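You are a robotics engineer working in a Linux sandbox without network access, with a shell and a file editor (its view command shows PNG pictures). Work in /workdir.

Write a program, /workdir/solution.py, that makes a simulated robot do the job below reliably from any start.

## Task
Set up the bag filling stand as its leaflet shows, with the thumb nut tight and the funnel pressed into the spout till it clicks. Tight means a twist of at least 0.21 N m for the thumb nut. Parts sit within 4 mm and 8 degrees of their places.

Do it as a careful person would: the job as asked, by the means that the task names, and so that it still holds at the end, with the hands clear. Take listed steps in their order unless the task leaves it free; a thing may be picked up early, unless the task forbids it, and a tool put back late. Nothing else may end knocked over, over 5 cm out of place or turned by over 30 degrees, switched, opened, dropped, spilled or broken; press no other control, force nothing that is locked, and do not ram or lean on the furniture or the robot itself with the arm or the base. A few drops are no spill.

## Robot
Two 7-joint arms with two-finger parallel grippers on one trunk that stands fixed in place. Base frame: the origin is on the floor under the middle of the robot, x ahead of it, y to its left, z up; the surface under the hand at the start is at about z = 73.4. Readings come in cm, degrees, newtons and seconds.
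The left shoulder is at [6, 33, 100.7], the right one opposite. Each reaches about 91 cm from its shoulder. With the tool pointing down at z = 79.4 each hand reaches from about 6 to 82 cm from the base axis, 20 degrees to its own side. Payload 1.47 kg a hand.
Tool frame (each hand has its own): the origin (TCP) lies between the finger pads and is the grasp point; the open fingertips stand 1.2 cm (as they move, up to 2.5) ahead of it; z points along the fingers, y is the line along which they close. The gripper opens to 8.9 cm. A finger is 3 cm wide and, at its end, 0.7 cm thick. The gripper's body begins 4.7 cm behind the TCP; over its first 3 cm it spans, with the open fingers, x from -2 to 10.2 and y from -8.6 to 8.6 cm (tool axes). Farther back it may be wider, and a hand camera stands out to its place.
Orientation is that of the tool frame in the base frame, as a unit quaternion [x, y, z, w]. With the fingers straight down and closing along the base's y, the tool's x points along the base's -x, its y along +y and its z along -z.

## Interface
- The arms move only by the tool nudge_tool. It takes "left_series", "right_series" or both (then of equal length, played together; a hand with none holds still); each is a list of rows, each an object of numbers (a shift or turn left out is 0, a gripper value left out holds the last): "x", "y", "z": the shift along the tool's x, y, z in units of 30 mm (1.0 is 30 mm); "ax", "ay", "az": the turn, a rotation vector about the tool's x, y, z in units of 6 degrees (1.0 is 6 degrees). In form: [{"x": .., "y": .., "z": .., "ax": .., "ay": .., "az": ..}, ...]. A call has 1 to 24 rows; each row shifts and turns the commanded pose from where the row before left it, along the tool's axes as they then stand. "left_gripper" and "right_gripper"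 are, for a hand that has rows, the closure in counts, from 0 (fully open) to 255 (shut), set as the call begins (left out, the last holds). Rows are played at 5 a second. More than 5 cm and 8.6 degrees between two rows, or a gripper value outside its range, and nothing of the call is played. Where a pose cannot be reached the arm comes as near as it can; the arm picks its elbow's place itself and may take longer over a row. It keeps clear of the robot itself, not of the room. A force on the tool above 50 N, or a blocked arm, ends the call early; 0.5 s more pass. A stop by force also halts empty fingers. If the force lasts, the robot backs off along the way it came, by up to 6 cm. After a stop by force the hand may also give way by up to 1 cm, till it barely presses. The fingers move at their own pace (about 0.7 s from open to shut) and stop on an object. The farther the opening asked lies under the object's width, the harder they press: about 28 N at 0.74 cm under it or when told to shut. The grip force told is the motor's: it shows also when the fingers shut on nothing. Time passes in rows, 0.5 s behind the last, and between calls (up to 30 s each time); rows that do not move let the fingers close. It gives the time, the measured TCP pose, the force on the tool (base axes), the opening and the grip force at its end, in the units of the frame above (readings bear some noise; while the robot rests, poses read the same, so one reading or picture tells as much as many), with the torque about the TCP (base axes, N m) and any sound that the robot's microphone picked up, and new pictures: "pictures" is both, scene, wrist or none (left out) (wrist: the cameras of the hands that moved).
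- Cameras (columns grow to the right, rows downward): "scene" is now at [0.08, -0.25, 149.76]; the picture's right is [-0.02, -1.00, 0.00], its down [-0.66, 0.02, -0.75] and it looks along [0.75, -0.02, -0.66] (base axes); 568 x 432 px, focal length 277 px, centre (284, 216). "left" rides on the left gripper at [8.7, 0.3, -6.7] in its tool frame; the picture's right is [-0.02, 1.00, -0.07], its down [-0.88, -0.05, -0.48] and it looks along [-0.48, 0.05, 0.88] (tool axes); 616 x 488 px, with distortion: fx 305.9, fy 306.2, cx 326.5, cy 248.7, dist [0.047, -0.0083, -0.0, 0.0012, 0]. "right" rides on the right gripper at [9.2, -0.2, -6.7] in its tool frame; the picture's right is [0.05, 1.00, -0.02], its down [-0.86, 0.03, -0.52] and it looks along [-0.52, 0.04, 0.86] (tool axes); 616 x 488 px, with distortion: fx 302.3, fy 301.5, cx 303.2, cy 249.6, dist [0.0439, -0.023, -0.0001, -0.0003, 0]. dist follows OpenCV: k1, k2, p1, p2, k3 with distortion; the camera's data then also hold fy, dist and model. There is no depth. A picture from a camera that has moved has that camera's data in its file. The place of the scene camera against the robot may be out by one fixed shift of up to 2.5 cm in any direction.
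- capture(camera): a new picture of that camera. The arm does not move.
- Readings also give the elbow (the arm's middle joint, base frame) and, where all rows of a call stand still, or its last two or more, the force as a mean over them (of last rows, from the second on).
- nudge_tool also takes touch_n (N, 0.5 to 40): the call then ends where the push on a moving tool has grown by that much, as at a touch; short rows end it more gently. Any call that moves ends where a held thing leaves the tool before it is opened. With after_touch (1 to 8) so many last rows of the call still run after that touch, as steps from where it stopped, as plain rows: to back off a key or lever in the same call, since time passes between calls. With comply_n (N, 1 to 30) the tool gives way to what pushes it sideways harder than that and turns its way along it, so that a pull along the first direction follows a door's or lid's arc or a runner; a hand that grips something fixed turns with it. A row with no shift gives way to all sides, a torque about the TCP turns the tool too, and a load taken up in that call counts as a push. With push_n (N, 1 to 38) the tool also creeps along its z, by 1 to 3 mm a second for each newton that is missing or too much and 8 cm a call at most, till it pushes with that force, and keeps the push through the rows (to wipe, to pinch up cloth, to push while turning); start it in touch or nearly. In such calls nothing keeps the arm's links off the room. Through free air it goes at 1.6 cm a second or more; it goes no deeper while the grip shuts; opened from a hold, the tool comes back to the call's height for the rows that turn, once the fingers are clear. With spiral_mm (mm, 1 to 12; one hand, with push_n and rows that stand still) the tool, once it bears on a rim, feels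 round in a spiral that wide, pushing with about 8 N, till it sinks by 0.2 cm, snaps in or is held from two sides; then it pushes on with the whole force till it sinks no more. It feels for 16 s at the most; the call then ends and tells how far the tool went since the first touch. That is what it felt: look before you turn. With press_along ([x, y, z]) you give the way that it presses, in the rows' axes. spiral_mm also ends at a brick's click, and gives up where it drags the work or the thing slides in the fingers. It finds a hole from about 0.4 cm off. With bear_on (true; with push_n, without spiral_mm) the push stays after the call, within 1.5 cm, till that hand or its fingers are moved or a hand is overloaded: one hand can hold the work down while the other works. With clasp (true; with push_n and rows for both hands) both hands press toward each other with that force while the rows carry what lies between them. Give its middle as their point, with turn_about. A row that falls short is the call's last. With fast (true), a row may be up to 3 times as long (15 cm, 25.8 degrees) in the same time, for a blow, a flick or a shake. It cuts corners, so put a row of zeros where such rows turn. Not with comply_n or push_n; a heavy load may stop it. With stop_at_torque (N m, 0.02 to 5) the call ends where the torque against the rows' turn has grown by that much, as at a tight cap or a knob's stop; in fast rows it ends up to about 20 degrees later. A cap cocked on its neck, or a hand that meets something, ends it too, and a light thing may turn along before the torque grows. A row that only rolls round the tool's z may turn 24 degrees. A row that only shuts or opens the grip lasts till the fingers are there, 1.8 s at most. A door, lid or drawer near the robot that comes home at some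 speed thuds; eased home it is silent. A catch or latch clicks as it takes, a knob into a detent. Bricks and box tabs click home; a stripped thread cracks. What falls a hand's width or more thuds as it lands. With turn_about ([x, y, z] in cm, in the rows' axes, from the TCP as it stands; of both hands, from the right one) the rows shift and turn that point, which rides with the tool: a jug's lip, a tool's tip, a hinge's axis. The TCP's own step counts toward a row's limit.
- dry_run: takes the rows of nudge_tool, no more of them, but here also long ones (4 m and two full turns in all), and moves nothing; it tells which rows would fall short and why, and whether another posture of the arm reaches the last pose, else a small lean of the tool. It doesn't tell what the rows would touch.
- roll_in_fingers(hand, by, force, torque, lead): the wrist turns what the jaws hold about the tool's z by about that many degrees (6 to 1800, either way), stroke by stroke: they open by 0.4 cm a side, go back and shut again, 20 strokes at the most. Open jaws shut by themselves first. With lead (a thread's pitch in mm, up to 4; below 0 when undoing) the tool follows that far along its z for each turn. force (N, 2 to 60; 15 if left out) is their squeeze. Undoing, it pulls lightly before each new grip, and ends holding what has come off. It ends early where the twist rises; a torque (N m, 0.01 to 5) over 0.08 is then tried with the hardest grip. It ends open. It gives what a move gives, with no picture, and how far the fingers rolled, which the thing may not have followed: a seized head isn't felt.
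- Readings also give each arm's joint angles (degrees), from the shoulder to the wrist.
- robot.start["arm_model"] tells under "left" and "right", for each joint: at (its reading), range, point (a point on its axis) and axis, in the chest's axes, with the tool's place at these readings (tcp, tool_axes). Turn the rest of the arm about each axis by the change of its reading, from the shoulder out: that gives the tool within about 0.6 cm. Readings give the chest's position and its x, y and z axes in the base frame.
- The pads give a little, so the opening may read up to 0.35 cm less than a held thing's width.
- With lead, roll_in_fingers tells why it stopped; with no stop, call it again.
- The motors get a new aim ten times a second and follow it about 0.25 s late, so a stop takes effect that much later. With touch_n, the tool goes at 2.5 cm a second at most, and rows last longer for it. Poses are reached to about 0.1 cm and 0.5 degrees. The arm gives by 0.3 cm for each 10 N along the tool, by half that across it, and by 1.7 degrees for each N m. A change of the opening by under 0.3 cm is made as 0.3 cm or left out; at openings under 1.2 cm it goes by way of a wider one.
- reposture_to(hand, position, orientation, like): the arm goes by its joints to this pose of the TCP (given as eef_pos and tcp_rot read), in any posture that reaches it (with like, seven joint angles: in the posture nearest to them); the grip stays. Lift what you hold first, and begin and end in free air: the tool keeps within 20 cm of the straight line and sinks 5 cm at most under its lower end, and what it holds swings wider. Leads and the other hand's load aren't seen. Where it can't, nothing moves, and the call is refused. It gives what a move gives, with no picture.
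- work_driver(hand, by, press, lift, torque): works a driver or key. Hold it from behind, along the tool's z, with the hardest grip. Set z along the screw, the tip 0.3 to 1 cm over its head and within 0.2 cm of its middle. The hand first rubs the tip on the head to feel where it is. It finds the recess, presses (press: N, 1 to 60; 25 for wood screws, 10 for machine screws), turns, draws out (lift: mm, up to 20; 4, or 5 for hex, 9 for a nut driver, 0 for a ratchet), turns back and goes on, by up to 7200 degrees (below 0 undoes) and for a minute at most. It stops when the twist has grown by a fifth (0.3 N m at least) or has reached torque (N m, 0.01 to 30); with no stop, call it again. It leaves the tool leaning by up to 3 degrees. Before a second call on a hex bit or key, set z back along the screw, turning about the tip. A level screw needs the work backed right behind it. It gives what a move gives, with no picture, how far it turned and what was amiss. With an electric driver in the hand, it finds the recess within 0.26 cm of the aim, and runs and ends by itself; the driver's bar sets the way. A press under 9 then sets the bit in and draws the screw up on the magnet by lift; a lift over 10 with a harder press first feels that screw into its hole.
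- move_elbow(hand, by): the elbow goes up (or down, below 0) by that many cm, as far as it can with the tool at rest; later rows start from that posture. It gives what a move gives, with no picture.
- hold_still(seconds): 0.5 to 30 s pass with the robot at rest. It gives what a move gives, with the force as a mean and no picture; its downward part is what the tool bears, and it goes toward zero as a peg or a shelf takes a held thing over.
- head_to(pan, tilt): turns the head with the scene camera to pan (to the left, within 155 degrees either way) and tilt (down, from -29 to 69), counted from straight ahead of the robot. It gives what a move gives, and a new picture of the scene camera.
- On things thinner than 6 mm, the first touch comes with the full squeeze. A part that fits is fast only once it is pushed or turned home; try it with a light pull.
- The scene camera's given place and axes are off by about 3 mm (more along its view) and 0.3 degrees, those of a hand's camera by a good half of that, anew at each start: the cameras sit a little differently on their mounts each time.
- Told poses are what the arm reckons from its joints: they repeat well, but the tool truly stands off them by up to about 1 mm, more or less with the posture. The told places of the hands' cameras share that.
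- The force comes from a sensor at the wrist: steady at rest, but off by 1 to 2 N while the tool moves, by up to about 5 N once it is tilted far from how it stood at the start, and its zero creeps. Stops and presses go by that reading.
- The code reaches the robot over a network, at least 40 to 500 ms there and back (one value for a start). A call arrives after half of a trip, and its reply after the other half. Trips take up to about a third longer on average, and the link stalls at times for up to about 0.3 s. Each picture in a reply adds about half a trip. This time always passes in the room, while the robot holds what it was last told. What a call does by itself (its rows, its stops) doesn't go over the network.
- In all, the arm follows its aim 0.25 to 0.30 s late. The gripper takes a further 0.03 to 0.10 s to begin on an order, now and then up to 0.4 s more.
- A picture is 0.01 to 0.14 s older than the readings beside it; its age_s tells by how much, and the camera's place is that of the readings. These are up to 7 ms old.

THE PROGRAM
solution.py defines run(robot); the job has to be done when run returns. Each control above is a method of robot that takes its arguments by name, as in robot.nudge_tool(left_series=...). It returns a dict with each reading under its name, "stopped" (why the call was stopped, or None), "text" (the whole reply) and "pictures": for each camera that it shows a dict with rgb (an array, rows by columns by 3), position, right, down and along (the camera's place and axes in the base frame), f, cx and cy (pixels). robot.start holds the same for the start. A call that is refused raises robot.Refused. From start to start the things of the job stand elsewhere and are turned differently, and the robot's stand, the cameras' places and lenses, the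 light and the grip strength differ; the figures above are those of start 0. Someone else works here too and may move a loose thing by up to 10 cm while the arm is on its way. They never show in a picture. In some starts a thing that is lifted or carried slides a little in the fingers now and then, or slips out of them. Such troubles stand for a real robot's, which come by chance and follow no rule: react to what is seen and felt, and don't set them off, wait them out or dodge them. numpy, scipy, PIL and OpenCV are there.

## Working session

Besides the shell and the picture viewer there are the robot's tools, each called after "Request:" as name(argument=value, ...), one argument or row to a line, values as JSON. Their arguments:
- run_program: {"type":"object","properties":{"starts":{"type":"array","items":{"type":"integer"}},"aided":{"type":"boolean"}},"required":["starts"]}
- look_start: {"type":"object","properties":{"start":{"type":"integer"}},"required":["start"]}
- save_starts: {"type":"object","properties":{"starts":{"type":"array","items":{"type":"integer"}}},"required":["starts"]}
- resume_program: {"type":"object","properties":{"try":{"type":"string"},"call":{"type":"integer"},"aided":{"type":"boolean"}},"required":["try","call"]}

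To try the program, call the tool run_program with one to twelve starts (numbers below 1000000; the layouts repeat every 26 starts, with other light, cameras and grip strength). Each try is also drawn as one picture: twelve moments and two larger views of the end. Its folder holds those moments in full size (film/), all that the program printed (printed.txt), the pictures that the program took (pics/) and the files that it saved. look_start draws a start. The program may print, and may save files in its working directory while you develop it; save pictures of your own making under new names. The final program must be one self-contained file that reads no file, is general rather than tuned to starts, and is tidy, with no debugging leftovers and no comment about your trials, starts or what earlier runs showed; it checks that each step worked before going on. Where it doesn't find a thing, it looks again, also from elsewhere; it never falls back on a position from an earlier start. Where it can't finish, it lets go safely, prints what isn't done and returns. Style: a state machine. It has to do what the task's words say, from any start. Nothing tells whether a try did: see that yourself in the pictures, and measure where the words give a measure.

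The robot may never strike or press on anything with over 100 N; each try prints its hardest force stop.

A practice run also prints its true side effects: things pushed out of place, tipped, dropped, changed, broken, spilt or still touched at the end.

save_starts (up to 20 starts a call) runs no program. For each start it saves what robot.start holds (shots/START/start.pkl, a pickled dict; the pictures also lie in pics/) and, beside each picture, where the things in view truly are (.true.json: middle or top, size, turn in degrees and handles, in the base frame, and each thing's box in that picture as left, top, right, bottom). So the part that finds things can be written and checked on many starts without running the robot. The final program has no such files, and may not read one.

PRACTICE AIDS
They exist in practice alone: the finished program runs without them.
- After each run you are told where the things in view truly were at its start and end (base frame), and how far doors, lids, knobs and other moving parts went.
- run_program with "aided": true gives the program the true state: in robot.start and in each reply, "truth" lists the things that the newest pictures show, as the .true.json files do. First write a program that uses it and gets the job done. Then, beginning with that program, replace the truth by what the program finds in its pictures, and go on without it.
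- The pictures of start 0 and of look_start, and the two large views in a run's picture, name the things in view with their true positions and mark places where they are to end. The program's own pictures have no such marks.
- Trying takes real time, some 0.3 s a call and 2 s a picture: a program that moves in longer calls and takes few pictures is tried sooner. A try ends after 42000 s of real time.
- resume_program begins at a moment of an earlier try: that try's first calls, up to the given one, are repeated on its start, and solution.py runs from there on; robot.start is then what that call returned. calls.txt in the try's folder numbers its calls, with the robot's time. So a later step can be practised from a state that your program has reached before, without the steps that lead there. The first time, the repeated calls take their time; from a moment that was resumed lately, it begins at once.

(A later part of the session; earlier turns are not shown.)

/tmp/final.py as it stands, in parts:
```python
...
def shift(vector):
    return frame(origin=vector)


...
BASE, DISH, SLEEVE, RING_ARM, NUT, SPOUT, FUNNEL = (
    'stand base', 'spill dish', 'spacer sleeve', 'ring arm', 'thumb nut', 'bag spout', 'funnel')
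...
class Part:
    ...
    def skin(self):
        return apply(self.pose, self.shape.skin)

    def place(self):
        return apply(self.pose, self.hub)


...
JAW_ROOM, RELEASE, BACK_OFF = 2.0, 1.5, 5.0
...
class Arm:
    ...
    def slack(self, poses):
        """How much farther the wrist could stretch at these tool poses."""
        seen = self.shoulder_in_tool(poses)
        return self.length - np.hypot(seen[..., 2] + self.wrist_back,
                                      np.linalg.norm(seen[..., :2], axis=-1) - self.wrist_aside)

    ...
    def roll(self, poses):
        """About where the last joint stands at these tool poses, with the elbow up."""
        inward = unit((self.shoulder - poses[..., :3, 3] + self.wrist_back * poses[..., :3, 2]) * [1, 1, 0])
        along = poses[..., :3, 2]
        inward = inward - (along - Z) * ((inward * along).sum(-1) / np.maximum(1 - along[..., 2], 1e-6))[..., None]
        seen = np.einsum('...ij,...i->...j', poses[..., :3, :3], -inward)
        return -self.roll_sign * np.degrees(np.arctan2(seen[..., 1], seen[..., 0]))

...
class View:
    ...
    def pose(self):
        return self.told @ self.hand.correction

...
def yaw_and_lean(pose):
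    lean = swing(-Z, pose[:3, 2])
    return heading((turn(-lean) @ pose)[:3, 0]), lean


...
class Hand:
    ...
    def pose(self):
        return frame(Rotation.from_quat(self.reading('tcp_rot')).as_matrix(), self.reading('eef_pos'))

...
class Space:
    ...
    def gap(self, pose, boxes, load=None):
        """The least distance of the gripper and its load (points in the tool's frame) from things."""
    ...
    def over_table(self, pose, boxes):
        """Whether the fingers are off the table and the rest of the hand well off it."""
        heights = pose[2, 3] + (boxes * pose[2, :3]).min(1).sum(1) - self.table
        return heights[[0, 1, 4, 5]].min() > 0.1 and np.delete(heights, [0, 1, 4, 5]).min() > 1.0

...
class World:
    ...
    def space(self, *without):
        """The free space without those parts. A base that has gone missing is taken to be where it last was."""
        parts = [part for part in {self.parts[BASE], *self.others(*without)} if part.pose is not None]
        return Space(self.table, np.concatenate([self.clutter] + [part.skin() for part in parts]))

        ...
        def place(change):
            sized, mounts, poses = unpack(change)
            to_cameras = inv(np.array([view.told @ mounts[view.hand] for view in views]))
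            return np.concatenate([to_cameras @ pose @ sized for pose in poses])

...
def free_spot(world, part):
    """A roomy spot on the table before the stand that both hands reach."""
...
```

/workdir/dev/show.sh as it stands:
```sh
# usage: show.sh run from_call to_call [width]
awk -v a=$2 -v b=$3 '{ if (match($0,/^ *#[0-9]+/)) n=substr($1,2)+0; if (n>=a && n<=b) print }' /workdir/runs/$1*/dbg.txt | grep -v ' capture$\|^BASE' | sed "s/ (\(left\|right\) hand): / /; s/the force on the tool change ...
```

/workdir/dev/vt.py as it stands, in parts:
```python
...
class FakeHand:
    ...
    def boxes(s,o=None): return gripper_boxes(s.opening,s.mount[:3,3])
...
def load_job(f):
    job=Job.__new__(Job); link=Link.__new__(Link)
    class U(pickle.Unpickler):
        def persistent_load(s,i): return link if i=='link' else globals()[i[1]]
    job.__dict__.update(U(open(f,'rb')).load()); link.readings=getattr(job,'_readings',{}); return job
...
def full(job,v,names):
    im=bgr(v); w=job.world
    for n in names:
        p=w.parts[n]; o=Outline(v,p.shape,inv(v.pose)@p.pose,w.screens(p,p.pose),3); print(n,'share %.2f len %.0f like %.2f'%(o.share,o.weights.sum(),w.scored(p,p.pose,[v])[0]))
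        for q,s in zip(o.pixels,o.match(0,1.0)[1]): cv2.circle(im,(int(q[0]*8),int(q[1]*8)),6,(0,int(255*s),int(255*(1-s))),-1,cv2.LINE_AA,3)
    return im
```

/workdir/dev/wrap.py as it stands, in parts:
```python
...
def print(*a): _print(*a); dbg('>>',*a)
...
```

```bash
cd /workdir && grep -n "STATE drag" runs/036_start77/dbg.txt | head -12; ls runs/036_start77/*.pkl | tail -14; N=$(grep "STATE drag" runs/036_start77/dbg.txt | head -1 | awk '{print $4}'); sh dev/show.sh 036_start77 $N $((N+45)) 260
```

```text
925:STATE drag call 340 real 2185
960:STATE drag call 355 real 2226
993:STATE drag call 368 real 2265
1026:STATE drag call 381 real 2304
1059:STATE drag call 394 real 2344
1092:STATE drag call 407 real 2383
1125:STATE drag call 420 real 2423
1158:STATE drag call 433 real 2462
1191:STATE drag call 446 real 2500
runs/036_start77/st_388_choose.pkl
runs/036_start77/st_394_choose.pkl
runs/036_start77/st_399_recover.pkl
runs/036_start77/st_401_choose.pkl
runs/036_start77/st_407_choose.pkl
runs/036_start77/st_412_recover.pkl
runs/036_start77/st_414_choose.pkl
runs/036_start77/st_420_choose.pkl
runs/036_start77/st_425_recover.pkl
runs/036_start77/st_427_choose.pkl
runs/036_start77/st_433_choose.pkl
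runs/036_start77/st_438_recover.pkl
runs/036_start77/st_440_choose.pkl
runs/036_start77/st_446_choose.pkl
track_stand True stand base like 0.65 stand base err [ 0.01  0.06 -0.03] tilt 0.0/0 yaw -80.3/-80.0 0.2s
seated True bag spout like 0.61 bag spout err [-0.06  0.04 -0.09] tilt 0.5/0 0.0s offset [ 0.   -0.05 -0.16]
>> The bag spout is in its place.
STATE choose call 340 real 2185
STATE drag call 340 real 2185
#341 t665 travel l rows18 {} [33.75 57.0 104.64] F [0.2 0.0 0.1] T [-0.01 0.03 0.01] w 8.87 0.0  q [  6 -29 -37 124 -17  79 -23]
#342 t667 travel r rows0 REPOSTURE [34.19 -56.99 104.62] F [0.8 -0.7 -0.6] T [0.12 0.12 -0.02] w 8.87 0.2  q [-38 -21  -1 125   0  76 -40]
#343 t673 travel r rows19 {g: 255} [79.1 -16.99 86.82] F [0.5 -0.9 -0.8] T [0.11 0.03 0.05] w 0.0 20.3  q [  3  49  16  67 -23  45   5]
#344 t677 lower r rows17 {'touch_n': 4} [79.14 -16.9 83.64] F [0.4 -0.7 0.4] T [0.1 0.01 0.03] w 0.0 19.9 {'stopped': '17 TOUCH'}
#345 t683 bear r rows22 {'push_n': 4} [74.52 -20.85 80.73] F [0.8 -0.8 -0.3] T [0.11 0.1 0.06] w 0.0 20.2 
#346 t684 set_opening r rows1 {g: 212} [74.52 -20.82 80.72] F [0.74 -0.81 -0.3] T [0.09 0.08 0.04] w 1.5 0.1 
#347 t686 move r rows6 {} [72.76 -20.84 85.4] F [0.4 -0.8 -0.3] T [0.1 0.06 0.04] w 1.5 0.1 
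>> Setback: the funnel had to be drawn into the open.
STATE recover call 347 real 2207
#348 t688 set_opening r rows1 {g: 169} [72.78 -20.83 85.42] F [0.39 -0.74 -0.42] T [0.11 0.05 0.04] w 2.99 0.1 
#349 t690 move r rows6 {} [71.03 -20.88 90.01] F [0.7 -0.8 -0.1] T [0.1 0.1 0.03] w 2.99 0.1 
STATE choose call 349 real 2210
STATE search call 349 real 2210
#350 t692 travel r rows7 {g: 0} [69.96 -20.92 93.84] F [0.7 -0.6 -0.4] T [0.08 0.07 0.05] w 8.87 0.1  q [  1  19   9 110 -26  20  32]
#352 t695 travel r rows5 {g: 0} [64.03 -14.99 93.77] F [0.7 -0.7 -0.5] T [0.08 0.05 0.06] w 8.87 0.1  q [ 10  12   7 119 -33  20  46]
#354 t698 travel r rows4 {g: 0} [63.94 -20.99 93.72] F [0.6 -0.9 -0.5] T [0.11 0.04 0.07] w 8.87 0.1  q [  3   9   7 124 -27  15  35]
locate True funnel like 0.71 funnel err [-0.04 -0.02 -0.01] tilt 59.0/59 7.9s
STATE choose call 355 real 2226
STATE drag call 355 real 2226
#356 t710 travel r rows7 {g: 255} [79.23 -17.08 86.62] F [0.8 -0.8 -0.4] T [0.11 0.1 0.05] w 0.0 22.3  q [  4  50  14  67 -21  45   4]
#357 t714 lower r rows17 {'touch_n': 4} [79.32 -17.05 83.72] F [0.7 -0.6 0.5] T [0.09 0.09 0.05] w 0.0 22.4 {'stopped': '17 TOUCH'}
#358 t719 bear r rows22 {'push_n': 4} [73.51 -19.21 80.22] F [0.9 -0.6 -0.3] T [0.08 0.12 0.03] w 0.0 22.0 
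#359 t721 set_opening r rows1 {g: 212} [73.51 -19.18 80.19] F [0.92 -0.56 -0.29] T [0.08 0.11 0.03] w 1.5 0.0 
#360 t722 move r rows5 {} [71.79 -19.25 84.89] F [0.7 -0.6 -0.9] T [0.09 0.07 0.04] w 1.5 0.0 
>> Setback: the funnel had to be drawn into the open.
STATE recover call 360 real 2246
#361 t724 set_opening r rows1 {g: 169} [71.81 -19.23 84.9] F [0.68 -0.67 -0.62] T [0.08 0.08 0.04] w 2.99 0.1 
#362 t726 move r rows5 {} [70.13 -19.19 89.61] F [0.8 -0.4 -0.5] T [0.05 0.1 0.02] w 2.99 0.1 
STATE choose call 362 real 2248
STATE search call 362 real 2248
#363 t729 travel r rows7 {g: 0} [69.96 -19.24 102.8] F [1.1 -0.9 -0.7] T [0.1 0.09 0.07] w 8.87 0.1  q [  2  13  11 102 -18  32  26]
#365 t731 travel r rows5 {g: 0} [63.98 -13.21 102.74] F [0.6 -0.5 -0.4] T [0.06 0.05 0.05] w 8.87 0.1  q [  8   6  13 111 -23  33  37]
#367 t734 travel r rows4 {g: 0} [63.98 -19.27 102.79] F [0.9 -0.4 -0.2] T [0.06 0.11 0.04] w 8.87 0.1  q [  3   2  11 116 -16  29  26]
locate True funnel like 0.74 funnel err [-0.02  0.   -0.01] tilt 59.0/59 9.6s
STATE choose call 368 real 2265
STATE drag call 368 real 2265
#369 t747 travel r rows8 {g: 255} [79.19 -17.18 86.55] F [0.5 -1.1 -0.5] T [0.16 0.06 0.05] w 0.0 23.2  q [  5  49  12  68 -19  44   3]
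#370 t751 lower r rows17 {'touch_n': 4} [79.36 -17.14 83.73] F [1.0 -0.9 0.5] T [0.11 0.09 0.04] w 0.0 23.2 {'stopped': '17 TOUCH'}
#371 t757 bear r rows22 {'push_n': 4} [74.62 -21.05 81.15] F [0.7 -0.8 -0.1] T [0.1 0.1 0.04] w 0.0 22.7 
#372 t758 set_opening r rows1 {g: 212} [74.61 -21.02 81.11] F [0.68 -0.68 -0.12] T [0.09 0.09 0.03] w 1.5 0.1 
#373 t760 move r rows6 {} [72.87 -20.95 85.82] F [0.9 -0.3 -0.2] T [0.04 0.13 0.01] w 1.5 0.0 
>> Setback: the funnel had to be drawn into the open.
STATE recover call 373 real 2286
#374 t762 set_opening r rows1 {g: 169} [72.88 -20.95 85.81] F [0.83 -0.5 -0.04] T [0.08 0.11 0.03] w 2.99 0.1 
#375 t764 move r rows5 {} [71.11 -20.96 90.5] F [1.0 -0.5 -0.6] T [0.07 0.12 0.03] w 2.99 0.0 
STATE choose call 375 real 2288
STATE search call 375 real 2288
#376 t766 travel r rows6 {g: 0} [70.03 -20.98 97.75] F [0.7 -0.4 -0.2] T [0.04 0.08 0.04] w 8.84 0.1  q [  3  15   8 108 -20  24  26]
#378 t768 travel r rows5 {g: 0} [63.97 -15.0 97.76] F [1.1 -0.8 -0.3] T [0.09 0.11 0.07] w 8.84 0.1  q [ 10   8   8 117 -27  25  40]
#380 t771 travel r rows4 {g: 0} [63.97 -21.01 97.73] F [0.6 -0.6 -0.2] T [0.08 0.07 0.05] w 8.84 0.0  q [  5   5   7 122 -19  21  28]
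locate True funnel like 0.74 funnel err [-0.03 -0.02 -0.01] tilt 59.0/59 8.3s
STATE choose call 381 real 2304
STATE drag call 381 real 2304
#382 t784 travel r rows8 {g: 255} [79.16 -17.38 86.61] F [0.7 -0.7 -0.2] T [0.09 0.09 0.04] w 0.0 21.1  q [  6  49  11  68 -17  44   2]
#383 t788 lower r rows17 {'touch_n': 4} [79.23 -17.38 83.74] F [0.6 -0.8 0.2] T [0.12 0.07 0.04] w 0.0 21.4 {'stopped': '16 TOUCH'}
#384 t793 bear r rows22 {'push_n': 4} [73.45 -19.58 80.11] F [0.4 -0.6 -0.4] T [0.09 0.05 0.02] w 0.0 21.4 
#385 t794 set_opening r rows1 {g: 212} [73.46 -19.55 80.09] F [0.41 -0.57 -0.45] T [0.1 0.02 0.04] w 1.5 0.0 
```

```bash
cd /workdir && sed -n 1,224p src/h_world.py; cat src/d_kinematics.py; head -30 dev/t_nuthold.py
```

```text
# ----------------------------------------------------------------------------
# What is where
# ----------------------------------------------------------------------------

TABLE_ABOUT = 73.4
FARTHEST_MOVE = 13
NO_POINTS = np.zeros((0, 3))


def thinned(points, spacing):
    return points[np.unique(np.floor(points / spacing), axis=0, return_index=True)[1]]


def clear_of(part, points):
    """Which of the points are neither on nor under the part."""
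    skin = part.skin()
    return (cKDTree(skin[:, :2]).query(points[:, :2])[0] > 1.3) | (points[:, 2] > skin[:, 2].max() + 2)


def leaning_panels(points, table):
    """Points all over the leaflets that lean back behind the work, of which stereo sees only some print."""
    def leans_back(normal):
        return (abs(abs(normal[..., 2]) - 0.37) < 0.2) & (normal[..., 0] * np.sign(normal[..., 2]) < -0.7)

    random, panels = np.random.default_rng(0), [NO_POINTS]
    while len(points) > 50:
        a, b, c = points[random.integers(len(points), size=(3, 6000))]
        normals = unit(np.cross(b - a, c - a))
        leaning = leans_back(normals)
        near = abs(normals[leaning] @ points.T - (normals * a).sum(1)[leaning, None]) < 0.5
        if near.sum(1).max(initial=0) < 70:
            break
        on = points[near[near.sum(1).argmax()]]
        middle, normal = on.mean(0), np.linalg.svd(on - on.mean(0), full_matrices=False)[2][2]
        level = unit(np.cross(normal, Z))
        rising = np.cross(level, normal) / np.cross(level, normal)[2]
        span = np.sort((on - middle) @ level)
        span = max(np.split(span, np.flatnonzero(np.diff(span) > 9) + 1), key=len)
        aside, behind = (points - middle) @ level, (middle - points) @ normal * np.sign(normal[2])
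        abreast = (aside > span[0] - 1) & (aside < span[-1] + 1)
        if leans_back(normal) and np.ptp(on[:, 2]) > 3 and (abreast & (abs(behind - 5) < 3)).sum() < len(span) / 8:
            panels.append([middle + u * level + (table + height - middle[2]) * rising
                           for u in np.arange(span[0] - 1, span[-1] + 1.5) for height in range(26)])
        points = points[(abs(behind) > 1.5) | ~abreast]
    return np.concatenate(panels)


class World:
    """The table, the stand as far as it is built, the loose parts and the other things."""

    def __init__(self):
        self.table, self.scale = TABLE_ABOUT, 1.0
        self.parts = {name: Part(name, self.scale) for name in PIECES}
        self.fitted, self.clutter, self.empty_places = [BASE], NO_POINTS, NO_POINTS

    def missing(self):
        """The parts still to be found, the largest first, since it may hide a smaller one."""
        return sorted((part for part in self.parts.values() if not part.found), key=lambda part: -part.shape.radius)

    def others(self, *parts):
        return [other for other in self.parts.values() if other.found and other not in parts]

    def screens(self, part, pose):
        """The faces of the other parts, were this one at that pose; what is fitted to the base goes with it."""
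        quads = [NO_SCREENS]
        for other in self.others(part):
            carried = part.name == BASE and other.name in self.fitted
            quads.append(apply(pose @ inv(part.pose) @ other.pose if carried else other.pose, other.shape.quads))
        return np.concatenate(quads)

    def space(self, *without):
        """The free space without those parts. A base that has gone missing is taken to be where it last was."""
        parts = [part for part in {self.parts[BASE], *self.others(*without)} if part.pose is not None]
        return Space(self.table, np.concatenate([self.clutter] + [part.skin() for part in parts]))

    def seat(self, part):
        return self.parts[part.host].pose @ part.seat

    def put(self, part, pose):
        """Notes where a part is; what is fitted to the base goes with it."""
        for name in self.fitted[1:] if part.name == BASE else ():
            self.parts[name].pose = pose @ inv(part.pose) @ self.parts[name].pose
        part.pose, part.found = pose, True

    def in_sight(self, part, views):
        """The largest share of the part that one of the views would show."""
        screens = self.screens(part, part.pose)
        return max((view.shows(apply(inv(view.pose), part.skin()[::7]), screens).mean() for view in views), default=0)

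    def scored(self, part, pose, views):
        return likeness(part, pose, views, self.screens(part, pose)), pose

    def fit(self, part, pose, views, spread, tolerances=(6, 4, 2.5, 1.5, 1)):
        return self.scored(part, refine(part, pose, views, self.screens(part, pose), spread, tolerances), views)

    def rest(self, part, pose, views):
        """The likeness and pose of the part near that pose: flat on the table, unless it clearly lies otherwise."""
        flat = self.fit(part, part.grounded(part.nearest_rest(pose)[1], self.table), views, (.7, .7, 0, 0, 0, 6))
        if part.name == BASE:
            return flat
        score, free = self.fit(part, pose, views, (.7, .7, .7, 6, 6, 6))
        if self.sunk(part, flat[1]):
            return score * (not self.sunk(part, free)), free
        return flat if self.sunk(part, free) or score < flat[0] + 0.08 else (score - 0.08, free)

    def ground(self, points):
        """The height of the table, or of the base's plate, under each point."""
        base = self.parts[BASE]
        over_plate = abs(apply(inv(base.pose), points) - base.shape.middle) < base.shape.high - base.shape.middle - 0.4
        return self.table + self.scale * PLATE * over_plate[:, :2].all(1)

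    def sunk(self, part, pose):
        skin = apply(pose, part.shape.skin)
        return bool((skin[:, 2] < self.ground(skin) - 0.4).any())

    def unexplained(self, part, view):
        """The view's edge maps without the edges of the other parts."""
        known = np.zeros_like(view.clear)
        for other in self.others(part):
            columns, rows = np.int32(Outline(view, other.shape, inv(view.pose) @ other.pose, NO_SCREENS, 1).pixels.T)
            known[rows, columns] = 1
        return view.edge_maps * (cv2.dilate(known, np.ones((9, 9))) == 0)

    def candidates(self, part, views, key_views, middle, radius, tumbled=False):
        """The likeliest poses of the part within that radius of the middle, lying flat or else tumbled anyhow."""
        steps, found = np.arange(-radius, radius, 0.6), []
        spots = np.array([(middle[0] + x, middle[1] + y, self.table)
                          for x in steps for y in steps if x * x + y * y < radius ** 2])
        rests, spread = part.rests, (1, 1, .7, 0, 0, 8)
        if part.name != BASE:
            spots[:, 2] = self.ground(spots)
            rests, spread = (part.tumbles(), (1, 1, 1, 10, 10, 10)) if tumbled else (rests, (1, 1, .05, 0, 0, 8))
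        for view in key_views:
            edge_maps = self.unexplained(part, view)
            proposed = sum((proposals(part, rest, spots, view, edge_maps) for rest in rests), [])
            found += [self.fit(part, pose, [view], spread, (8, 5, 3, 2, 1.2)) for _, pose in distinct(part, proposed, 30)]
        found = [self.fit(part, pose, views, spread, (5, 3, 2, 1.2)) for _, pose in distinct(part, found, 8)]
        if all(score < CERTAIN + 0.05 for score, _ in found):
            found += [self.fit(part, shift(0.7 * aside) @ pose, views, spread, (3, 2, 1.2))
                      for _, pose in distinct(part, found, 3) for aside in (X, -X, Y, -Y)]
        return distinct(part, [(score, pose) for score, pose in found
                               if stands_out(part, pose, views) and not could_be_anything(part, pose, views)], 3)

    def locate_base(self, views, key_views, middle, radius):
        """Looks for the bare base, which tells the table's height, and tells whether it is there."""
        base = self.parts[BASE]
        for score, pose in self.candidates(base, views, key_views, middle, radius):
            if score > RECOGNISED:
                self.put(base, pose)
                self.table = pose[2, 3]
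                return True
        return False

    def locate(self, part, views, key_views, middle, radius, needed, tumbled=False):
        """Looks for the part and tells whether it is there.

        Where other things stand, or where a close look has found nothing, it has to show better.
        """
        clutter, found = cKDTree(self.clutter), []
        for _, pose in self.candidates(part, views, key_views, middle, radius, tumbled):
            score, pose = self.rest(part, pose, views)
            doubtful = ((clutter.query(apply(pose, part.shape.skin))[0] < 0.8).mean() > 0.3
                        or (np.linalg.norm(self.empty_places - apply(pose, part.hub), axis=1) < 3).any())
            found.append((score - 0.1 * doubtful, pose))
        for score, pose in distinct(part, found, 1):
            if score > needed:
                self.put(part, pose)
                self.clutter = self.clutter[clear_of(part, self.clutter)]
                return True
        return False

    def track(self, part, views):
        """Brings a loose part's pose up to date from close views, or marks it as missing."""
        score, part.pose = self.rest(part, part.pose, views)
        part.found = score > RECOGNISED
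        if score < CERTAIN:
            self.locate(part, views, views[-1:], part.place(), FARTHEST_MOVE, max(score + 0.05, RECOGNISED))
        if not part.found:
            self.empty_places = np.r_[self.empty_places, [part.place()]]
        return part.found

    def track_held(self, view):
        """Brings up to date how a part sits in the fingers of the hand that looks, and tells whether it shows."""
        hand, part = view.hand, view.hand.part
        score, grip = fit_held(part, hand.grip, view, self.screens(part, part.pose))
        seen = score > 0.7 * RECOGNISED
        hand.grip = grip if seen else hand.grip
        part.pose = hand.pose @ hand.grip
        return seen

    def notice_moves(self, view, but):
        """Follows the loose parts that the view shows away from their places, and tells whether there were any."""
        moved = False
        for part in self.others(but, *(self.parts[name] for name in self.fitted)):
            if self.in_sight(part, [view]) > 0.7 and self.scored(part, part.pose, [view])[0] < 0.6 * RECOGNISED:
                moved |= self.locate(part, [view], [view], part.place(), FARTHEST_MOVE, CERTAIN)
        return moved

    def track_stand(self, views):
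        """Brings the stand's pose and the ring arm's swing on the post up to date, or marks the stand as missing."""
        base, parts = self.parts[BASE], [self.parts[name] for name in self.fitted]

        def poses(x, y, yaw, swung):
            return [twist((x, y, 0, 0, 0, yaw), base.place()) @ turn(Z * swung * (part.name in SWINGING), base.pose[:3, 3])
                    @ part.pose for part in parts]

        change = adjust([(view, part.shape, self.screens(part, part.pose)) for part in parts for view in views],
                        lambda change: [inv(view.pose) @ pose for pose in poses(*change) for view in views],
                        (.4, .4, 2, 2), (6, 4, 2.5, 1.5, 1))
        for part, pose in zip(parts, poses(*change)):
            part.pose = pose
        base.found = (any(self.scored(part, part.pose, views)[0] > RECOGNISED for part in parts)
                      or all(self.in_sight(part, views) < 0.4 for part in parts))
        return base.found

    def seated(self, part, views):
        """Measures a part on the stand and tells whether it has gone into its place."""
        score, pose = self.fit(part, part.pose, views, (.3, .3, .3, 4, 4, 4), (8, 5, 3, 2, 1.2, 1))
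        part.pose, part.found = closest(pose @ part.symmetries, self.seat(part)), score > 0.8 * RECOGNISED
        offset = part.pose[:3, 3] - self.seat(part)[:3, 3]
        return bool(part.found and np.linalg.norm(offset[:2]) < 0.35 and abs(offset[2]) < 0.2 + min(part.entry / 3, 0.5)
                    and angle_between(part.pose[:3, 2], Z) < (10 if part.name == RING_ARM else 6))

    def track_nut(self, views):
# ----------------------------------------------------------------------------
# Arm kinematics
# ----------------------------------------------------------------------------

class Arm:
    """One arm's chain of joints, in the base frame."""

    ROLL_LIMIT = 150
    EASY_POSTURE = np.array([0., 20, 0, 95, 0, 60, 0])

    def __init__(self, model, chest):
        self.rest = np.array(model['at'])
        self.limits = np.array(model['range'])
        self.points = apply(chest, model['point'])
        self.axes = unit(np.array(model['axis']) @ chest[:3, :3].T)
        tool_axes = Rotation.from_matrix(np.array(model['tool_axes']).T).as_matrix()
        self.tool = chest @ frame(tool_axes, model['tcp'])
        self.shoulder, elbow, wrist = self.points[[0, 3, 4]]
        self.length = np.linalg.norm(elbow - self.shoulder) + np.linalg.norm(wrist - elbow)
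        wrist_in_tool = apply(inv(self.tool), wrist)
        self.wrist_back, self.wrist_aside = -wrist_in_tool[2], np.linalg.norm(wrist_in_tool[:2])
        self.roll_sign = np.sign(self.axes[6] @ self.tool[:3, 2])

    def forward(self, joints):
        """The tool's pose and its Jacobian (cm and degrees per degree)."""
        pose, axes, points = np.eye(4), [], []
        for axis, point, angle in zip(self.axes, self.points, joints - self.rest):
            axes.append(pose[:3, :3] @ axis)
            points.append(apply(pose, point))
            pose = pose @ turn(axis * angle, point)
        pose = pose @ self.tool
        return pose, np.r_[np.radians(np.cross(axes, pose[:3, 3] - points)).T, np.transpose(axes)]

    def follow(self, joints, poses):
        """The joint angles that track the poses with the least joint motion."""
        track = []
        for goal in poses:
            for _ in range(2):
                pose, jacobian = self.forward(joints)
                error = np.r_[goal[:3, 3] - pose[:3, 3], turn_vector(goal @ inv(pose))]
                joints = joints + jacobian.T @ np.linalg.solve(jacobian @ jacobian.T + 1e-4 * np.eye(6), error)
                track.append(joints)
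        return np.array(track)

    def shoulder_in_tool(self, poses):
        return np.einsum('...ij,...i->...j', poses[..., :3, :3], self.shoulder - poses[..., :3, 3])

    def slack(self, poses):
        """How much farther the wrist could stretch at these tool poses."""
        seen = self.shoulder_in_tool(poses)
        return self.length - np.hypot(seen[..., 2] + self.wrist_back,
                                      np.linalg.norm(seen[..., :2], axis=-1) - self.wrist_aside)

    def crowds_other_arm(self, poses):
        """Whether the wrist comes close to the other arm's shoulder at these tool poses."""
        wrists = poses[..., :2, 3] - self.wrist_back * poses[..., :2, 2]
        return np.linalg.norm(wrists - self.shoulder[:2] * [1, -1], axis=-1) < 22

    def roll(self, poses):
        """About where the last joint stands at these tool poses, with the elbow up."""
        inward = unit((self.shoulder - poses[..., :3, 3] + self.wrist_back * poses[..., :3, 2]) * [1, 1, 0])
        along = poses[..., :3, 2]
        inward = inward - (along - Z) * ((inward * along).sum(-1) / np.maximum(1 - along[..., 2], 1e-6))[..., None]
        seen = np.einsum('...ij,...i->...j', poses[..., :3, :3], -inward)
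        return -self.roll_sign * np.degrees(np.arctan2(seen[..., 1], seen[..., 0]))

    def posture(self, pose):
        """The joint angles for a tool pose with the elbow straight up."""
        joints = self.EASY_POSTURE.copy()
        joints[0] = self.axes[0, 2] * heading(pose[:3, 3] - self.wrist_back * pose[:3, 2] - self.shoulder)
        joints[6] = self.roll(pose)
        return self.follow(joints, between(self.forward(joints)[0], pose))[-1]


exec(open('dev/vt.py').read())
nut=Part(NUT,1.); cam=np.array([8.9,0,-6.7])
def clear(pose,op):
    b=gripper_boxes(op,cam); h=pose[2,3]+(b*pose[2,:3]).min(1).sum(1); return h[[0,1,4,5]].min(),np.delete(h,[0,1,4,5]).min(),angle_between(pose[:3,2],-Z)
def best(rest,hold,op):
    c=[clear(p,op) for p in rest@nut.symmetries@hold.pose]; c=max(c,key=lambda c:min(c[0]-.1,c[1]-1,.2)-c[2]/1000); return '%s%5.2f %4.1f %2.0f'%('*' if c[0]>.1 and c[1]>1 else ' ',*c)
for h in nut.holds:
    ax=inv(h.pose)[:3,2]; p=np.degrees(np.arctan2(ax[0],abs(ax[2])))
    if abs(p)<25: continue
    print(int(h.fits),'%3.0f %.1f'%(p,h.cost),'flat',best(nut.rests[0 if h.fits else 2],h,h.opening),'| edge',best(nut.rests[1],h,h.opening),*['| %d '%a+best(shift(.6*Z)@nut.grounded(turn(X*a),0),h,h.width+RELEASE) for a in(70,80,90) if not h.fits])
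```

```bash
cd /workdir && cat dev/vt.py; cat dev/t_st.py; cat dev/fake.py
```

```text
import sys, time, glob; sys.path.insert(0,'/workdir/dev')
for f in sorted(glob.glob('/workdir/src/*.py')): exec(compile(open(f).read(),f,'exec'))
from data import *; from mont import mont
np.set_printoptions(precision=2,suppress=True,linewidth=170)
TN={BASE:'filling stand base',FUNNEL:'filling funnel'}
NOQ=np.zeros((0,4,3))
class FakeHand:
    def __init__(s,side,mount): s.side=side; s.mount=mount; s.correction=np.eye(4); s.opening=8.87
    def boxes(s,o=None): return gripper_boxes(s.opening,s.mount[:3,3])
def views_of(L):
    H={}; V=[]
    for e in L:
        h=H.setdefault(e['side'],FakeHand(e['side'],inv(e['tool'])@camera_pose(e['pic']))); h.opening=e['opening']; h.pose=e['tool']
        v=View(h,e['pic']); v.tag=e['tag']; v.truth=e.get('truth'); V.append(v)
    return H,V
def truth_of(L):
    T={}
    for e in L: T.update(e['truth'])
    b=T[TN[BASE]]; s=(b['size'][2]/17+b['size'][1]/15.7+b['size'][0]/12.4)/3
    table=np.mean([T[TN.get(n,n)]['centre'][2]-T[TN.get(n,n)]['size'][2]/2 for n in PIECES if TN.get(n,n) in T and T[TN.get(n,n)]['tilt']==0])
    return T,s,table
def true_pose(T,p):
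    o=T[TN.get(p.name,p.name)]; return shift(o['centre'])@turn(Z*(o['yaw']+{BASE:90,RING_ARM:90,NUT:18}.get(p.name,0)))@shift(-p.shape.middle)
def bgr(v):
    rgb=np.exp(v.tones@np.linalg.inv(LIGHT_RED_YELLOW.T))-0.2
    return (255*np.clip(rgb/2.2,0,1)**0.75).astype(np.uint8)[:,:,::-1].copy()
def overlay(v,shape,pose,size=400,screens=NOQ,pad=8,centre=None,rad=None):
    o=Outline(v,shape,inv(v.pose)@pose,screens,3); uv=o.pixels
    if not len(uv): return np.zeros((size,size,3),np.uint8)
    lo,hi=uv.min(0),uv.max(0); c=(lo+hi)/2; r=(hi-lo).max()/2+pad
    if centre is not None: c=v.pixels(apply(inv(v.pose)@pose,centre)); r=rad
    k=size/2/r; M=np.array([[k,0,size/2-k*c[0]],[0,k,size/2-k*c[1]]])
    im=cv2.warpAffine(bgr(v),M,(size,size),flags=cv2.INTER_CUBIC)
    for q,s in zip(uv@M[:,:2].T+M[:,2],o.match(0,1.0)[1]): cv2.circle(im,(int(q[0]*8),int(q[1]*8)),8,(0,int(255*s),int(255*(1-s))),-1,cv2.LINE_AA,3)
    return im
def nudge(p): return shift(p[:3])@turn(p[3:6])
def load_job(f):
    job=Job.__new__(Job); link=Link.__new__(Link)
    class U(pickle.Unpickler):
        def persistent_load(s,i): return link if i=='link' else globals()[i[1]]
    job.__dict__.update(U(open(f,'rb')).load()); link.readings=getattr(job,'_readings',{}); return job
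import re
def view_at(run,call):
    """the job as last saved before that capture, and the view"""
    d=glob.glob('/workdir/runs/%s'%run)[0]; txt=open(d+'/dbg.txt').read(); caps=[int(x) for x in re.findall(r'#(\d+) capture',txt)]
    f=[x for x in sorted(glob.glob(d+'/pics/*.png')) if '/000_' not in x][caps.index(call)]
    job=load_job([x for x in sorted(glob.glob(d+'/st_*.pkl')) if int(x.split('st_')[-1][:3])<call][-1]); side=f[:-4].split('_')[-1]; h=job.hands[side=='right']
    w=[float(m[1]) for m in re.findall(r'#(\d+) t\d+ \w+ %s .* w ([\d.]+)'%side[0],txt) if int(m[0])<call][-1]; p=load_pic(f); t=camera_pose(p)@inv(h.mount)
    h.link.readings=dict(h.link.readings,**{side+'_width':w,side+'_eef_pos':t[:3,3],side+'_tcp_rot':Rotation.from_matrix(t[:3,:3]).as_quat()})
    return job,View(h,p)
def full(job,v,names):
    im=bgr(v); w=job.world
    for n in names:
        p=w.parts[n]; o=Outline(v,p.shape,inv(v.pose)@p.pose,w.screens(p,p.pose),3); print(n,'share %.2f len %.0f like %.2f'%(o.share,o.weights.sum(),w.scored(p,p.pose,[v])[0]))
        for q,s in zip(o.pixels,o.match(0,1.0)[1]): cv2.circle(im,(int(q[0]*8),int(q[1]*8)),6,(0,int(255*s),int(255*(1-s))),-1,cv2.LINE_AA,3)
    return im
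exec(open('/workdir/dev/vt.py').read())
ims=[];ref=pickle.load(open('dev/cal.pkl','rb'))
def cloud_map(P,table,k=7):
    im=np.full((75*k,140*k,3),255,np.uint8); P=P[np.argsort(P[:,2])]
    c=cv2.applyColorMap(np.uint8(np.clip((P[:,2]-table)/22,0,1)**.7*255)[None],cv2.COLORMAP_JET)[0]
    for p,cc in zip(P,c): cv2.circle(im,(int((60-p[1])*k),int((105-p[0])*k)),1,cc.tolist(),-1)
    return im
if __name__=='__main__':
  for S in (1,3,6,9):
    L=load_any(S); T,s,table=truth_of(L); H,V=views_of([e for e in L if e['tag']=='survey']); t0=time.time()
    H['left'].correction=twist(ref[S][:6]); H['right'].correction=twist(ref[S][6:])
    P=np.concatenate([stereo_points(V[i+1],[V[i],V[i+2]],table) for i in (0,3,6,9)]); print(len(P),time.time()-t0)
    ims.append(cloud_map(P,table))
  mont(ims,'dev/m.png',2,.85)
"""Kinematic stand-in for the robot: checks planning on random layouts. usage: fake.py mode first count"""
exec(open('/workdir/dev/vt.py').read())
ST=pickle.load(open('/workdir/shots/2/start.pkl','rb'))
LOG=[]; _print=print
def print(*a): LOG.append(' '.join(map(str,a)))
class Robot:
    class Refused(Exception): pass
    def __init__(s,rng):
        s.start=pickle.load(open('/workdir/shots/%d/start.pkl'%rng.integers(13),'rb')); s.r=dict(s.start); s.t=0; s.turned=0; s.low=99
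    def state(s):
        f=sys._getframe()
        while f.f_back.f_code.co_name not in('run','finish'): f=f.f_back
        return f.f_code.co_name
    def put(s,h,pose,q):
        s.r=dict(s.r); s.r.update({h.side+'_eef_pos':pose[:3,3],h.side+'_tcp_rot':Rotation.from_matrix(pose[:3,:3]).as_quat(),h.side+'_joint angles':q,'stopped':None,'heard':''})
    def reposture_to(s,hand,position,orientation,like):
        h=s.job.hands[hand=='right']; s.put(h,h.pose,np.array(like)); s.t+=3; LOG.append('R'); return s.r
    def nudge_tool(s,**a):
        h=s.job.hands['right_series' in a]; rows=a[h.side+'_series']; pose=h.pose; q=h.reading('joint angles'); st=s.state(); k=3 if a.get('fast') else 1; bad=0
        for r in rows:
            v=np.array([r[x] for x in('x','y','z')])*3; w=np.array([r[x] for x in('ax','ay','az')])*6
            assert np.linalg.norm(v)<=5*k and np.linalg.norm(w)<=8.6*k,(st,v,w)
            pose=pose@shift(v)@turn(w); q=h.arm.follow(q,[pose])[-1]; s.t+=.2
            if not bad and ((q<h.arm.limits[:,0]).any() or (q>h.arm.limits[:,1]).any() or apart(h.arm.forward(q)[0],pose)>1.2): bad=1; LOG.append('!LIMIT %s %s %s from %s slack %.1f err %.1f row %d/%d'%(st,h.side,np.int32(q),np.int32(h.reading('joint angles')),h.arm.slack(pose),apart(h.arm.forward(q)[0],pose),rows.index(r),len(rows)))
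        if bad: q=h.arm.posture(h.within_reach(pose,3))
        s.t+=.8; s.put(h,pose,q); g=a.get(h.side+'_gripper')
        if g is not None:
            s.r[h.side+'_width']=FULL_OPENING*(1-g/255) if g<255 or st=='drag' else (s.job.stroke if st=='grip_nut' else s.job.plan).hold.width; s.r[h.side+'_grip_force']=28*(g==255)
            if g<255 and st=='set_down':
                p=s.job.part; pose=p.pose
                if p.name in HALFWAY and not (p.name==NUT and pose[2,2]<.5 and int(s.t)%2): pose=turn(swing(pose[:3,2]*np.sign(pose[2,2]),Z),p.place())@pose
                TRUE[p.name]=p.grounded(p.nearest_rest(pose)[1],TABLE)
        s.r[h.side+'_wrist_torque']=[0,0,.4*(st=='tighten_nut')]
        if st=='turn_nut':
            s.turned+=-sum(r['az'] for r in rows)*-6/max(.5,-pose[2,2]); s.r['stopped']='x' if s.turned>2600 else None
        if st=='press_funnel' and len(rows)==1: s.r['heard']='snap'
        return s.r
class V_:
    def __init__(s,h): s.hand=h
Hand.look=lambda s:V_(s)
def stereo_points(*a): return NO_POINTS
def fit_held(p,g,v,s): return 1,g
def _lb(s,*a): s.table=TABLE; s.put(s.parts[BASE],TRUE[BASE]); return True
def _lo(s,p,*a): s.put(p,TRUE[p.name]); return True
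def _se(s,p,*a): p.pose=s.seat(p); return True
def _tn(s,*a): n=s.parts[NUT]; n.pose=shift(Z*(s.seat(n)[2,3]-RB.turned/360*.125-n.pose[2,3]))@n.pose; return True
def _mc(s,*a): s.clutter=CL
World.locate_base=_lb; World.locate=World.track=_lo; World.seated=_se; World.track_nut=_tn; World.map_clutter=_mc
World.calibrate=World.track_stand=lambda *a:True; World.notice_moves=lambda *a:False; World.in_sight=lambda *a:1
_pt=plan_transfer
def plan_transfer(*a):
    t=time.time(); p=_pt(*a); LOG.append('%s%d:%s%.1f%s%s'%(a[2].name.split()[-1][:3],a[2].nearest_rest(a[2].pose)[0],(p.hand.side[0] if p.hand else '-'),p.cost,'S' if p.target is not None else '','(%.0fs)'%(time.time()-t) if time.time()-t>5 else '')); return p
_ps=plan_stroke
def plan_stroke(*a): p=_ps(*a); LOG.append('sw%d/%.0f'%(p.sweep,p.hold.cost)); return p
def box(c,size,yaw=0): return apply(shift(c)@turn(Z*yaw),Shape(cuboid(-np.array(size)*[.5,.5,0],np.array(size)*[.5,.5,1])).skin[::3])
def layout(rng,mode):
    global TABLE,TRUE,CL
    TABLE=rng.uniform(72.3,74.4); P={n:Part(n,1) for n in PIECES}; bx,by=rng.uniform(58,71),rng.uniform(-26,22)
    TRUE={BASE:shift((bx,by,TABLE))@turn(Z*rng.uniform(-45,45))@shift(5.5*X)}
    CL=[np.array([(83+.38*h,y,TABLE+h) for h in range(25) for y in np.r_[by-18:by+14,by-75:by-32]]),box((61,by-53,TABLE),(12,38,10)),box((61,by-74,TABLE),(6,10,38)),box((49,by-35,TABLE),(3,20,2)),box((rng.uniform(63,73),by-rng.uniform(15,25),TABLE),(6,6,3))]
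    occ=np.concatenate(CL+[apply(TRUE[BASE],P[BASE].shape.skin)]); CL=np.concatenate(CL); odd=LEAFLET_ORDER[int(mode[1])] if mode[0]=='o' else None
    for n in rng.permutation(LEAFLET_ORDER):
        p=P[n]
        while True:
            r=rng.integers(1,len(p.rests)) if n==odd else int(n==FUNNEL and rng.random()<.3)
            x,y=rng.uniform(max(37,bx-28),min(81,bx+14)),by+rng.uniform(-28,30); pose=shift((x,y,TABLE))@turn(Z*rng.uniform(0,360))@p.rests[r]; sk=apply(pose,p.shape.skin)
            if np.hypot(x-bx,y-by)<31 and cKDTree(occ[:,:2]).query(sk[::5,:2])[0].min()>1.0: break
        TRUE[n]=pose; occ=np.r_[occ,sk]
def trial(seed,mode):
    global RB,job
    rng=np.random.default_rng(seed); layout(rng,mode); LOG.clear(); RB=Robot(rng); job=RB.job=Job(RB); t=time.time(); first={n:apply(p,job.world.parts[n].hub)[:2] for n,p in TRUE.items()}
    if mode[0]=='o':
        k=int(mode[1]); w=job.world; _lb(w); _mc(w); job.surveyed=True; job.nut_tight=True; job.funnel_clicked=True; job.hand=job.hands[1]; job.check_stand=lambda:None
        for n in LEAFLET_ORDER: w.put(w.parts[n],TRUE[n])
        for n in LEAFLET_ORDER[:k]: w.put(w.parts[n],w.seat(w.parts[n])); w.fitted.append(n)
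        ch=job.choose; job.choose=lambda: None if LEAFLET_ORDER[k] in w.fitted else ch()
        def first_(): job.travel(job.hands[0],job.hands[0].parking); return job.choose
        job.run(first_)
    else: job.run(job.survey)
    ok=LEAFLET_ORDER[int(mode[1])] in job.world.fitted if mode[0]=='o' else 'set up' in LOG[-1]
    L=[l for l in LOG if not l.startswith(('The ','Not done'))]; txt=' '.join(k+('*%d'%n if n>1 else '') for k,n in ((k,len(list(g))) for k,g in itertools.groupby(L)))
    _print(seed,'ok  ' if ok else 'FAIL','%.0f/%.0fs'%(RB.t,time.time()-t),np.int32(first[BASE]),txt[:260],*([np.int32(first[job.part.name])] if not ok or mode[0]=='o' else []),flush=True)
MOST_STEPS=300; MOST_SETBACKS=2
if __name__=='__main__' and len(sys.argv)>3:
    if sys.argv[1][0]=='o': MOST_STEPS=32
    for seed in range(int(sys.argv[2]),int(sys.argv[2])+int(sys.argv[3])): trial(seed,sys.argv[1])
```

```bash
cd /workdir && cat > dev/t_drag.py <<'E'
exec(open('dev/vt.py').read())
job=load_job(sys.argv[1]); w=job.world; part=w.parts[FUNNEL]; space=w.space(part)
print('table',w.table,'scale',w.scale,part.place(),part.pose[:3,2],'spot',free_spot(w,part))
for hand in job.hands:
  arm=hand.arm
  rows=[]
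  for i,hold in enumerate(part.holds):
    poses=part.pose@part.symmetries@hold.pose; boxes=hand.boxes(hold.opening)
    var=np.array([poses,poses@shift(-BACK_OFF*Z),shift(3*Z)@poses]); slack=arm.slack(var).min(0); roll=abs(arm.roll(var)).max(0); lean=np.degrees(np.arccos(-poses[:,2,2]))
    for k,p in enumerate(poses):
        if lean[k]<66 and space.over_table(p,boxes):
            g=space.gap(p,boxes-np.array([BACK_OFF*Z,0*Z]))
            rows.append((min(slack[k]-1,g-.15,(150-roll[k])/10),i,k,hold.width,hold.fits,hold.cost,slack[k],roll[k],lean[k],g,yaw_and_lean(p)[0]))
  for r in sorted(rows,reverse=True)[:14]: print(hand.side,'%.2f hold %d sym %d w %.1f fits %d cost %.1f | slack %.1f roll %.0f lean %.0f gap %.2f yaw %.0f'%r)
k=16; im=np.full((45*k,70*k,3),255,np.uint8); P=np.r_[space.points,part.skin()[::3]]; P=P[np.argsort(P[:,2])]
c=cv2.applyColorMap(np.uint8(np.clip((P[:,2]-w.table)/22,0,1)**.7*255)[None],cv2.COLORMAP_JET)[0]
for p,cc in zip(P,c): cv2.circle(im,(int((20-p[1])*k),int((100-p[0])*k)),2,cc.tolist(),-1)
cv2.imwrite('dev/m.png',im)
E
python3 dev/t_drag.py runs/036_start77/st_340_choose.pkl
```

```text
table 71.97033239335833 scale 1.0162287252589883 [ 79.9  -16.76  75.19] [ 0.8  -0.31  0.52] spot [42.73  0.55 71.97]
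left -1.93 hold 13 sym 12 w 4.0 fits 0 cost 0.3 | slack 1.1 roll 19 lean 51 gap -1.78 yaw -21
left -1.93 hold 3 sym 12 w 4.0 fits 0 cost 0.0 | slack -0.4 roll 18 lean 41 gap -1.78 yaw -21
left -3.36 hold 14 sym 12 w 4.0 fits 0 cost 0.3 | slack -2.4 roll 164 lean 31 gap -1.39 yaw 159
left -3.36 hold 11 sym 12 w 4.0 fits 0 cost 0.3 | slack -2.4 roll 17 lean 31 gap -1.39 yaw -21
left -19.18 hold 57 sym 10 w 0.6 fits 1 cost 3.2 | slack -18.2 roll 9 lean 26 gap 1.01 yaw -36
left -19.18 hold 56 sym 10 w 0.6 fits 1 cost 3.2 | slack -18.2 roll 172 lean 26 gap 1.01 yaw 144
left -19.31 hold 58 sym 0 w 0.6 fits 1 cost 3.2 | slack -18.3 roll 10 lean 1 gap 2.22 yaw -21
left -19.31 hold 55 sym 0 w 0.6 fits 1 cost 3.2 | slack -18.3 roll 170 lean 1 gap 2.22 yaw 159
left -19.35 hold 58 sym 23 w 0.6 fits 1 cost 3.2 | slack -18.4 roll 3 lean 13 gap -0.56 yaw -29
left -19.35 hold 55 sym 23 w 0.6 fits 1 cost 3.2 | slack -18.4 roll 178 lean 13 gap -0.56 yaw 151
left -19.66 hold 57 sym 11 w 0.6 fits 1 cost 3.2 | slack -18.7 roll 4 lean 13 gap 0.87 yaw -29
left -19.66 hold 56 sym 11 w 0.6 fits 1 cost 3.2 | slack -18.7 roll 176 lean 13 gap 4.51 yaw 151
left -19.70 hold 40 sym 10 w 0.6 fits 1 cost 2.0 | slack -18.7 roll 173 lean 26 gap 0.34 yaw 144
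left -19.70 hold 41 sym 10 w 0.6 fits 1 cost 2.0 | slack -18.7 roll 9 lean 26 gap 0.34 yaw -36
right -1.54 hold 14 sym 12 w 4.0 fits 0 cost 0.3 | slack 8.7 roll 139 lean 31 gap -1.39 yaw 159
right -1.54 hold 11 sym 12 w 4.0 fits 0 cost 0.3 | slack 8.7 roll 43 lean 31 gap -1.39 yaw -21
right -1.61 hold 57 sym 14 w 0.6 fits 1 cost 3.2 | slack -0.6 roll 5 lean 26 gap -1.38 yaw -5
right -1.67 hold 58 sym 3 w 0.6 fits 1 cost 3.2 | slack -0.7 roll 4 lean 39 gap 2.90 yaw 3
right -1.92 hold 58 sym 4 w 0.6 fits 1 cost 3.2 | slack -0.9 roll 17 lean 51 gap 1.89 yaw 12
right -1.92 hold 55 sym 4 w 0.6 fits 1 cost 3.2 | slack -0.9 roll 166 lean 51 gap 1.89 yaw -168
right -1.93 hold 13 sym 12 w 4.0 fits 0 cost 0.3 | slack 11.7 roll 49 lean 51 gap -1.78 yaw -21
right -1.93 hold 3 sym 12 w 4.0 fits 0 cost 0.0 | slack 10.4 roll 46 lean 41 gap -1.78 yaw -21
right -2.02 hold 56 sym 13 w 0.6 fits 1 cost 3.2 | slack -1.0 roll 164 lean 13 gap 2.94 yaw 167
right -2.02 hold 57 sym 13 w 0.6 fits 1 cost 3.2 | slack -1.0 roll 17 lean 13 gap -0.66 yaw -13
right -2.35 hold 41 sym 14 w 0.6 fits 1 cost 2.0 | slack -1.4 roll 5 lean 26 gap -1.71 yaw -5
right -2.37 hold 42 sym 3 w 0.6 fits 1 cost 2.0 | slack -1.4 roll 3 lean 39 gap 2.51 yaw 3
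right -2.58 hold 39 sym 4 w 0.6 fits 1 cost 2.0 | slack -1.6 roll 166 lean 51 gap 1.09 yaw -168
right -2.58 hold 42 sym 4 w 0.6 fits 1 cost 2.0 | slack -1.6 roll 17 lean 51 gap 1.09 yaw 12
```

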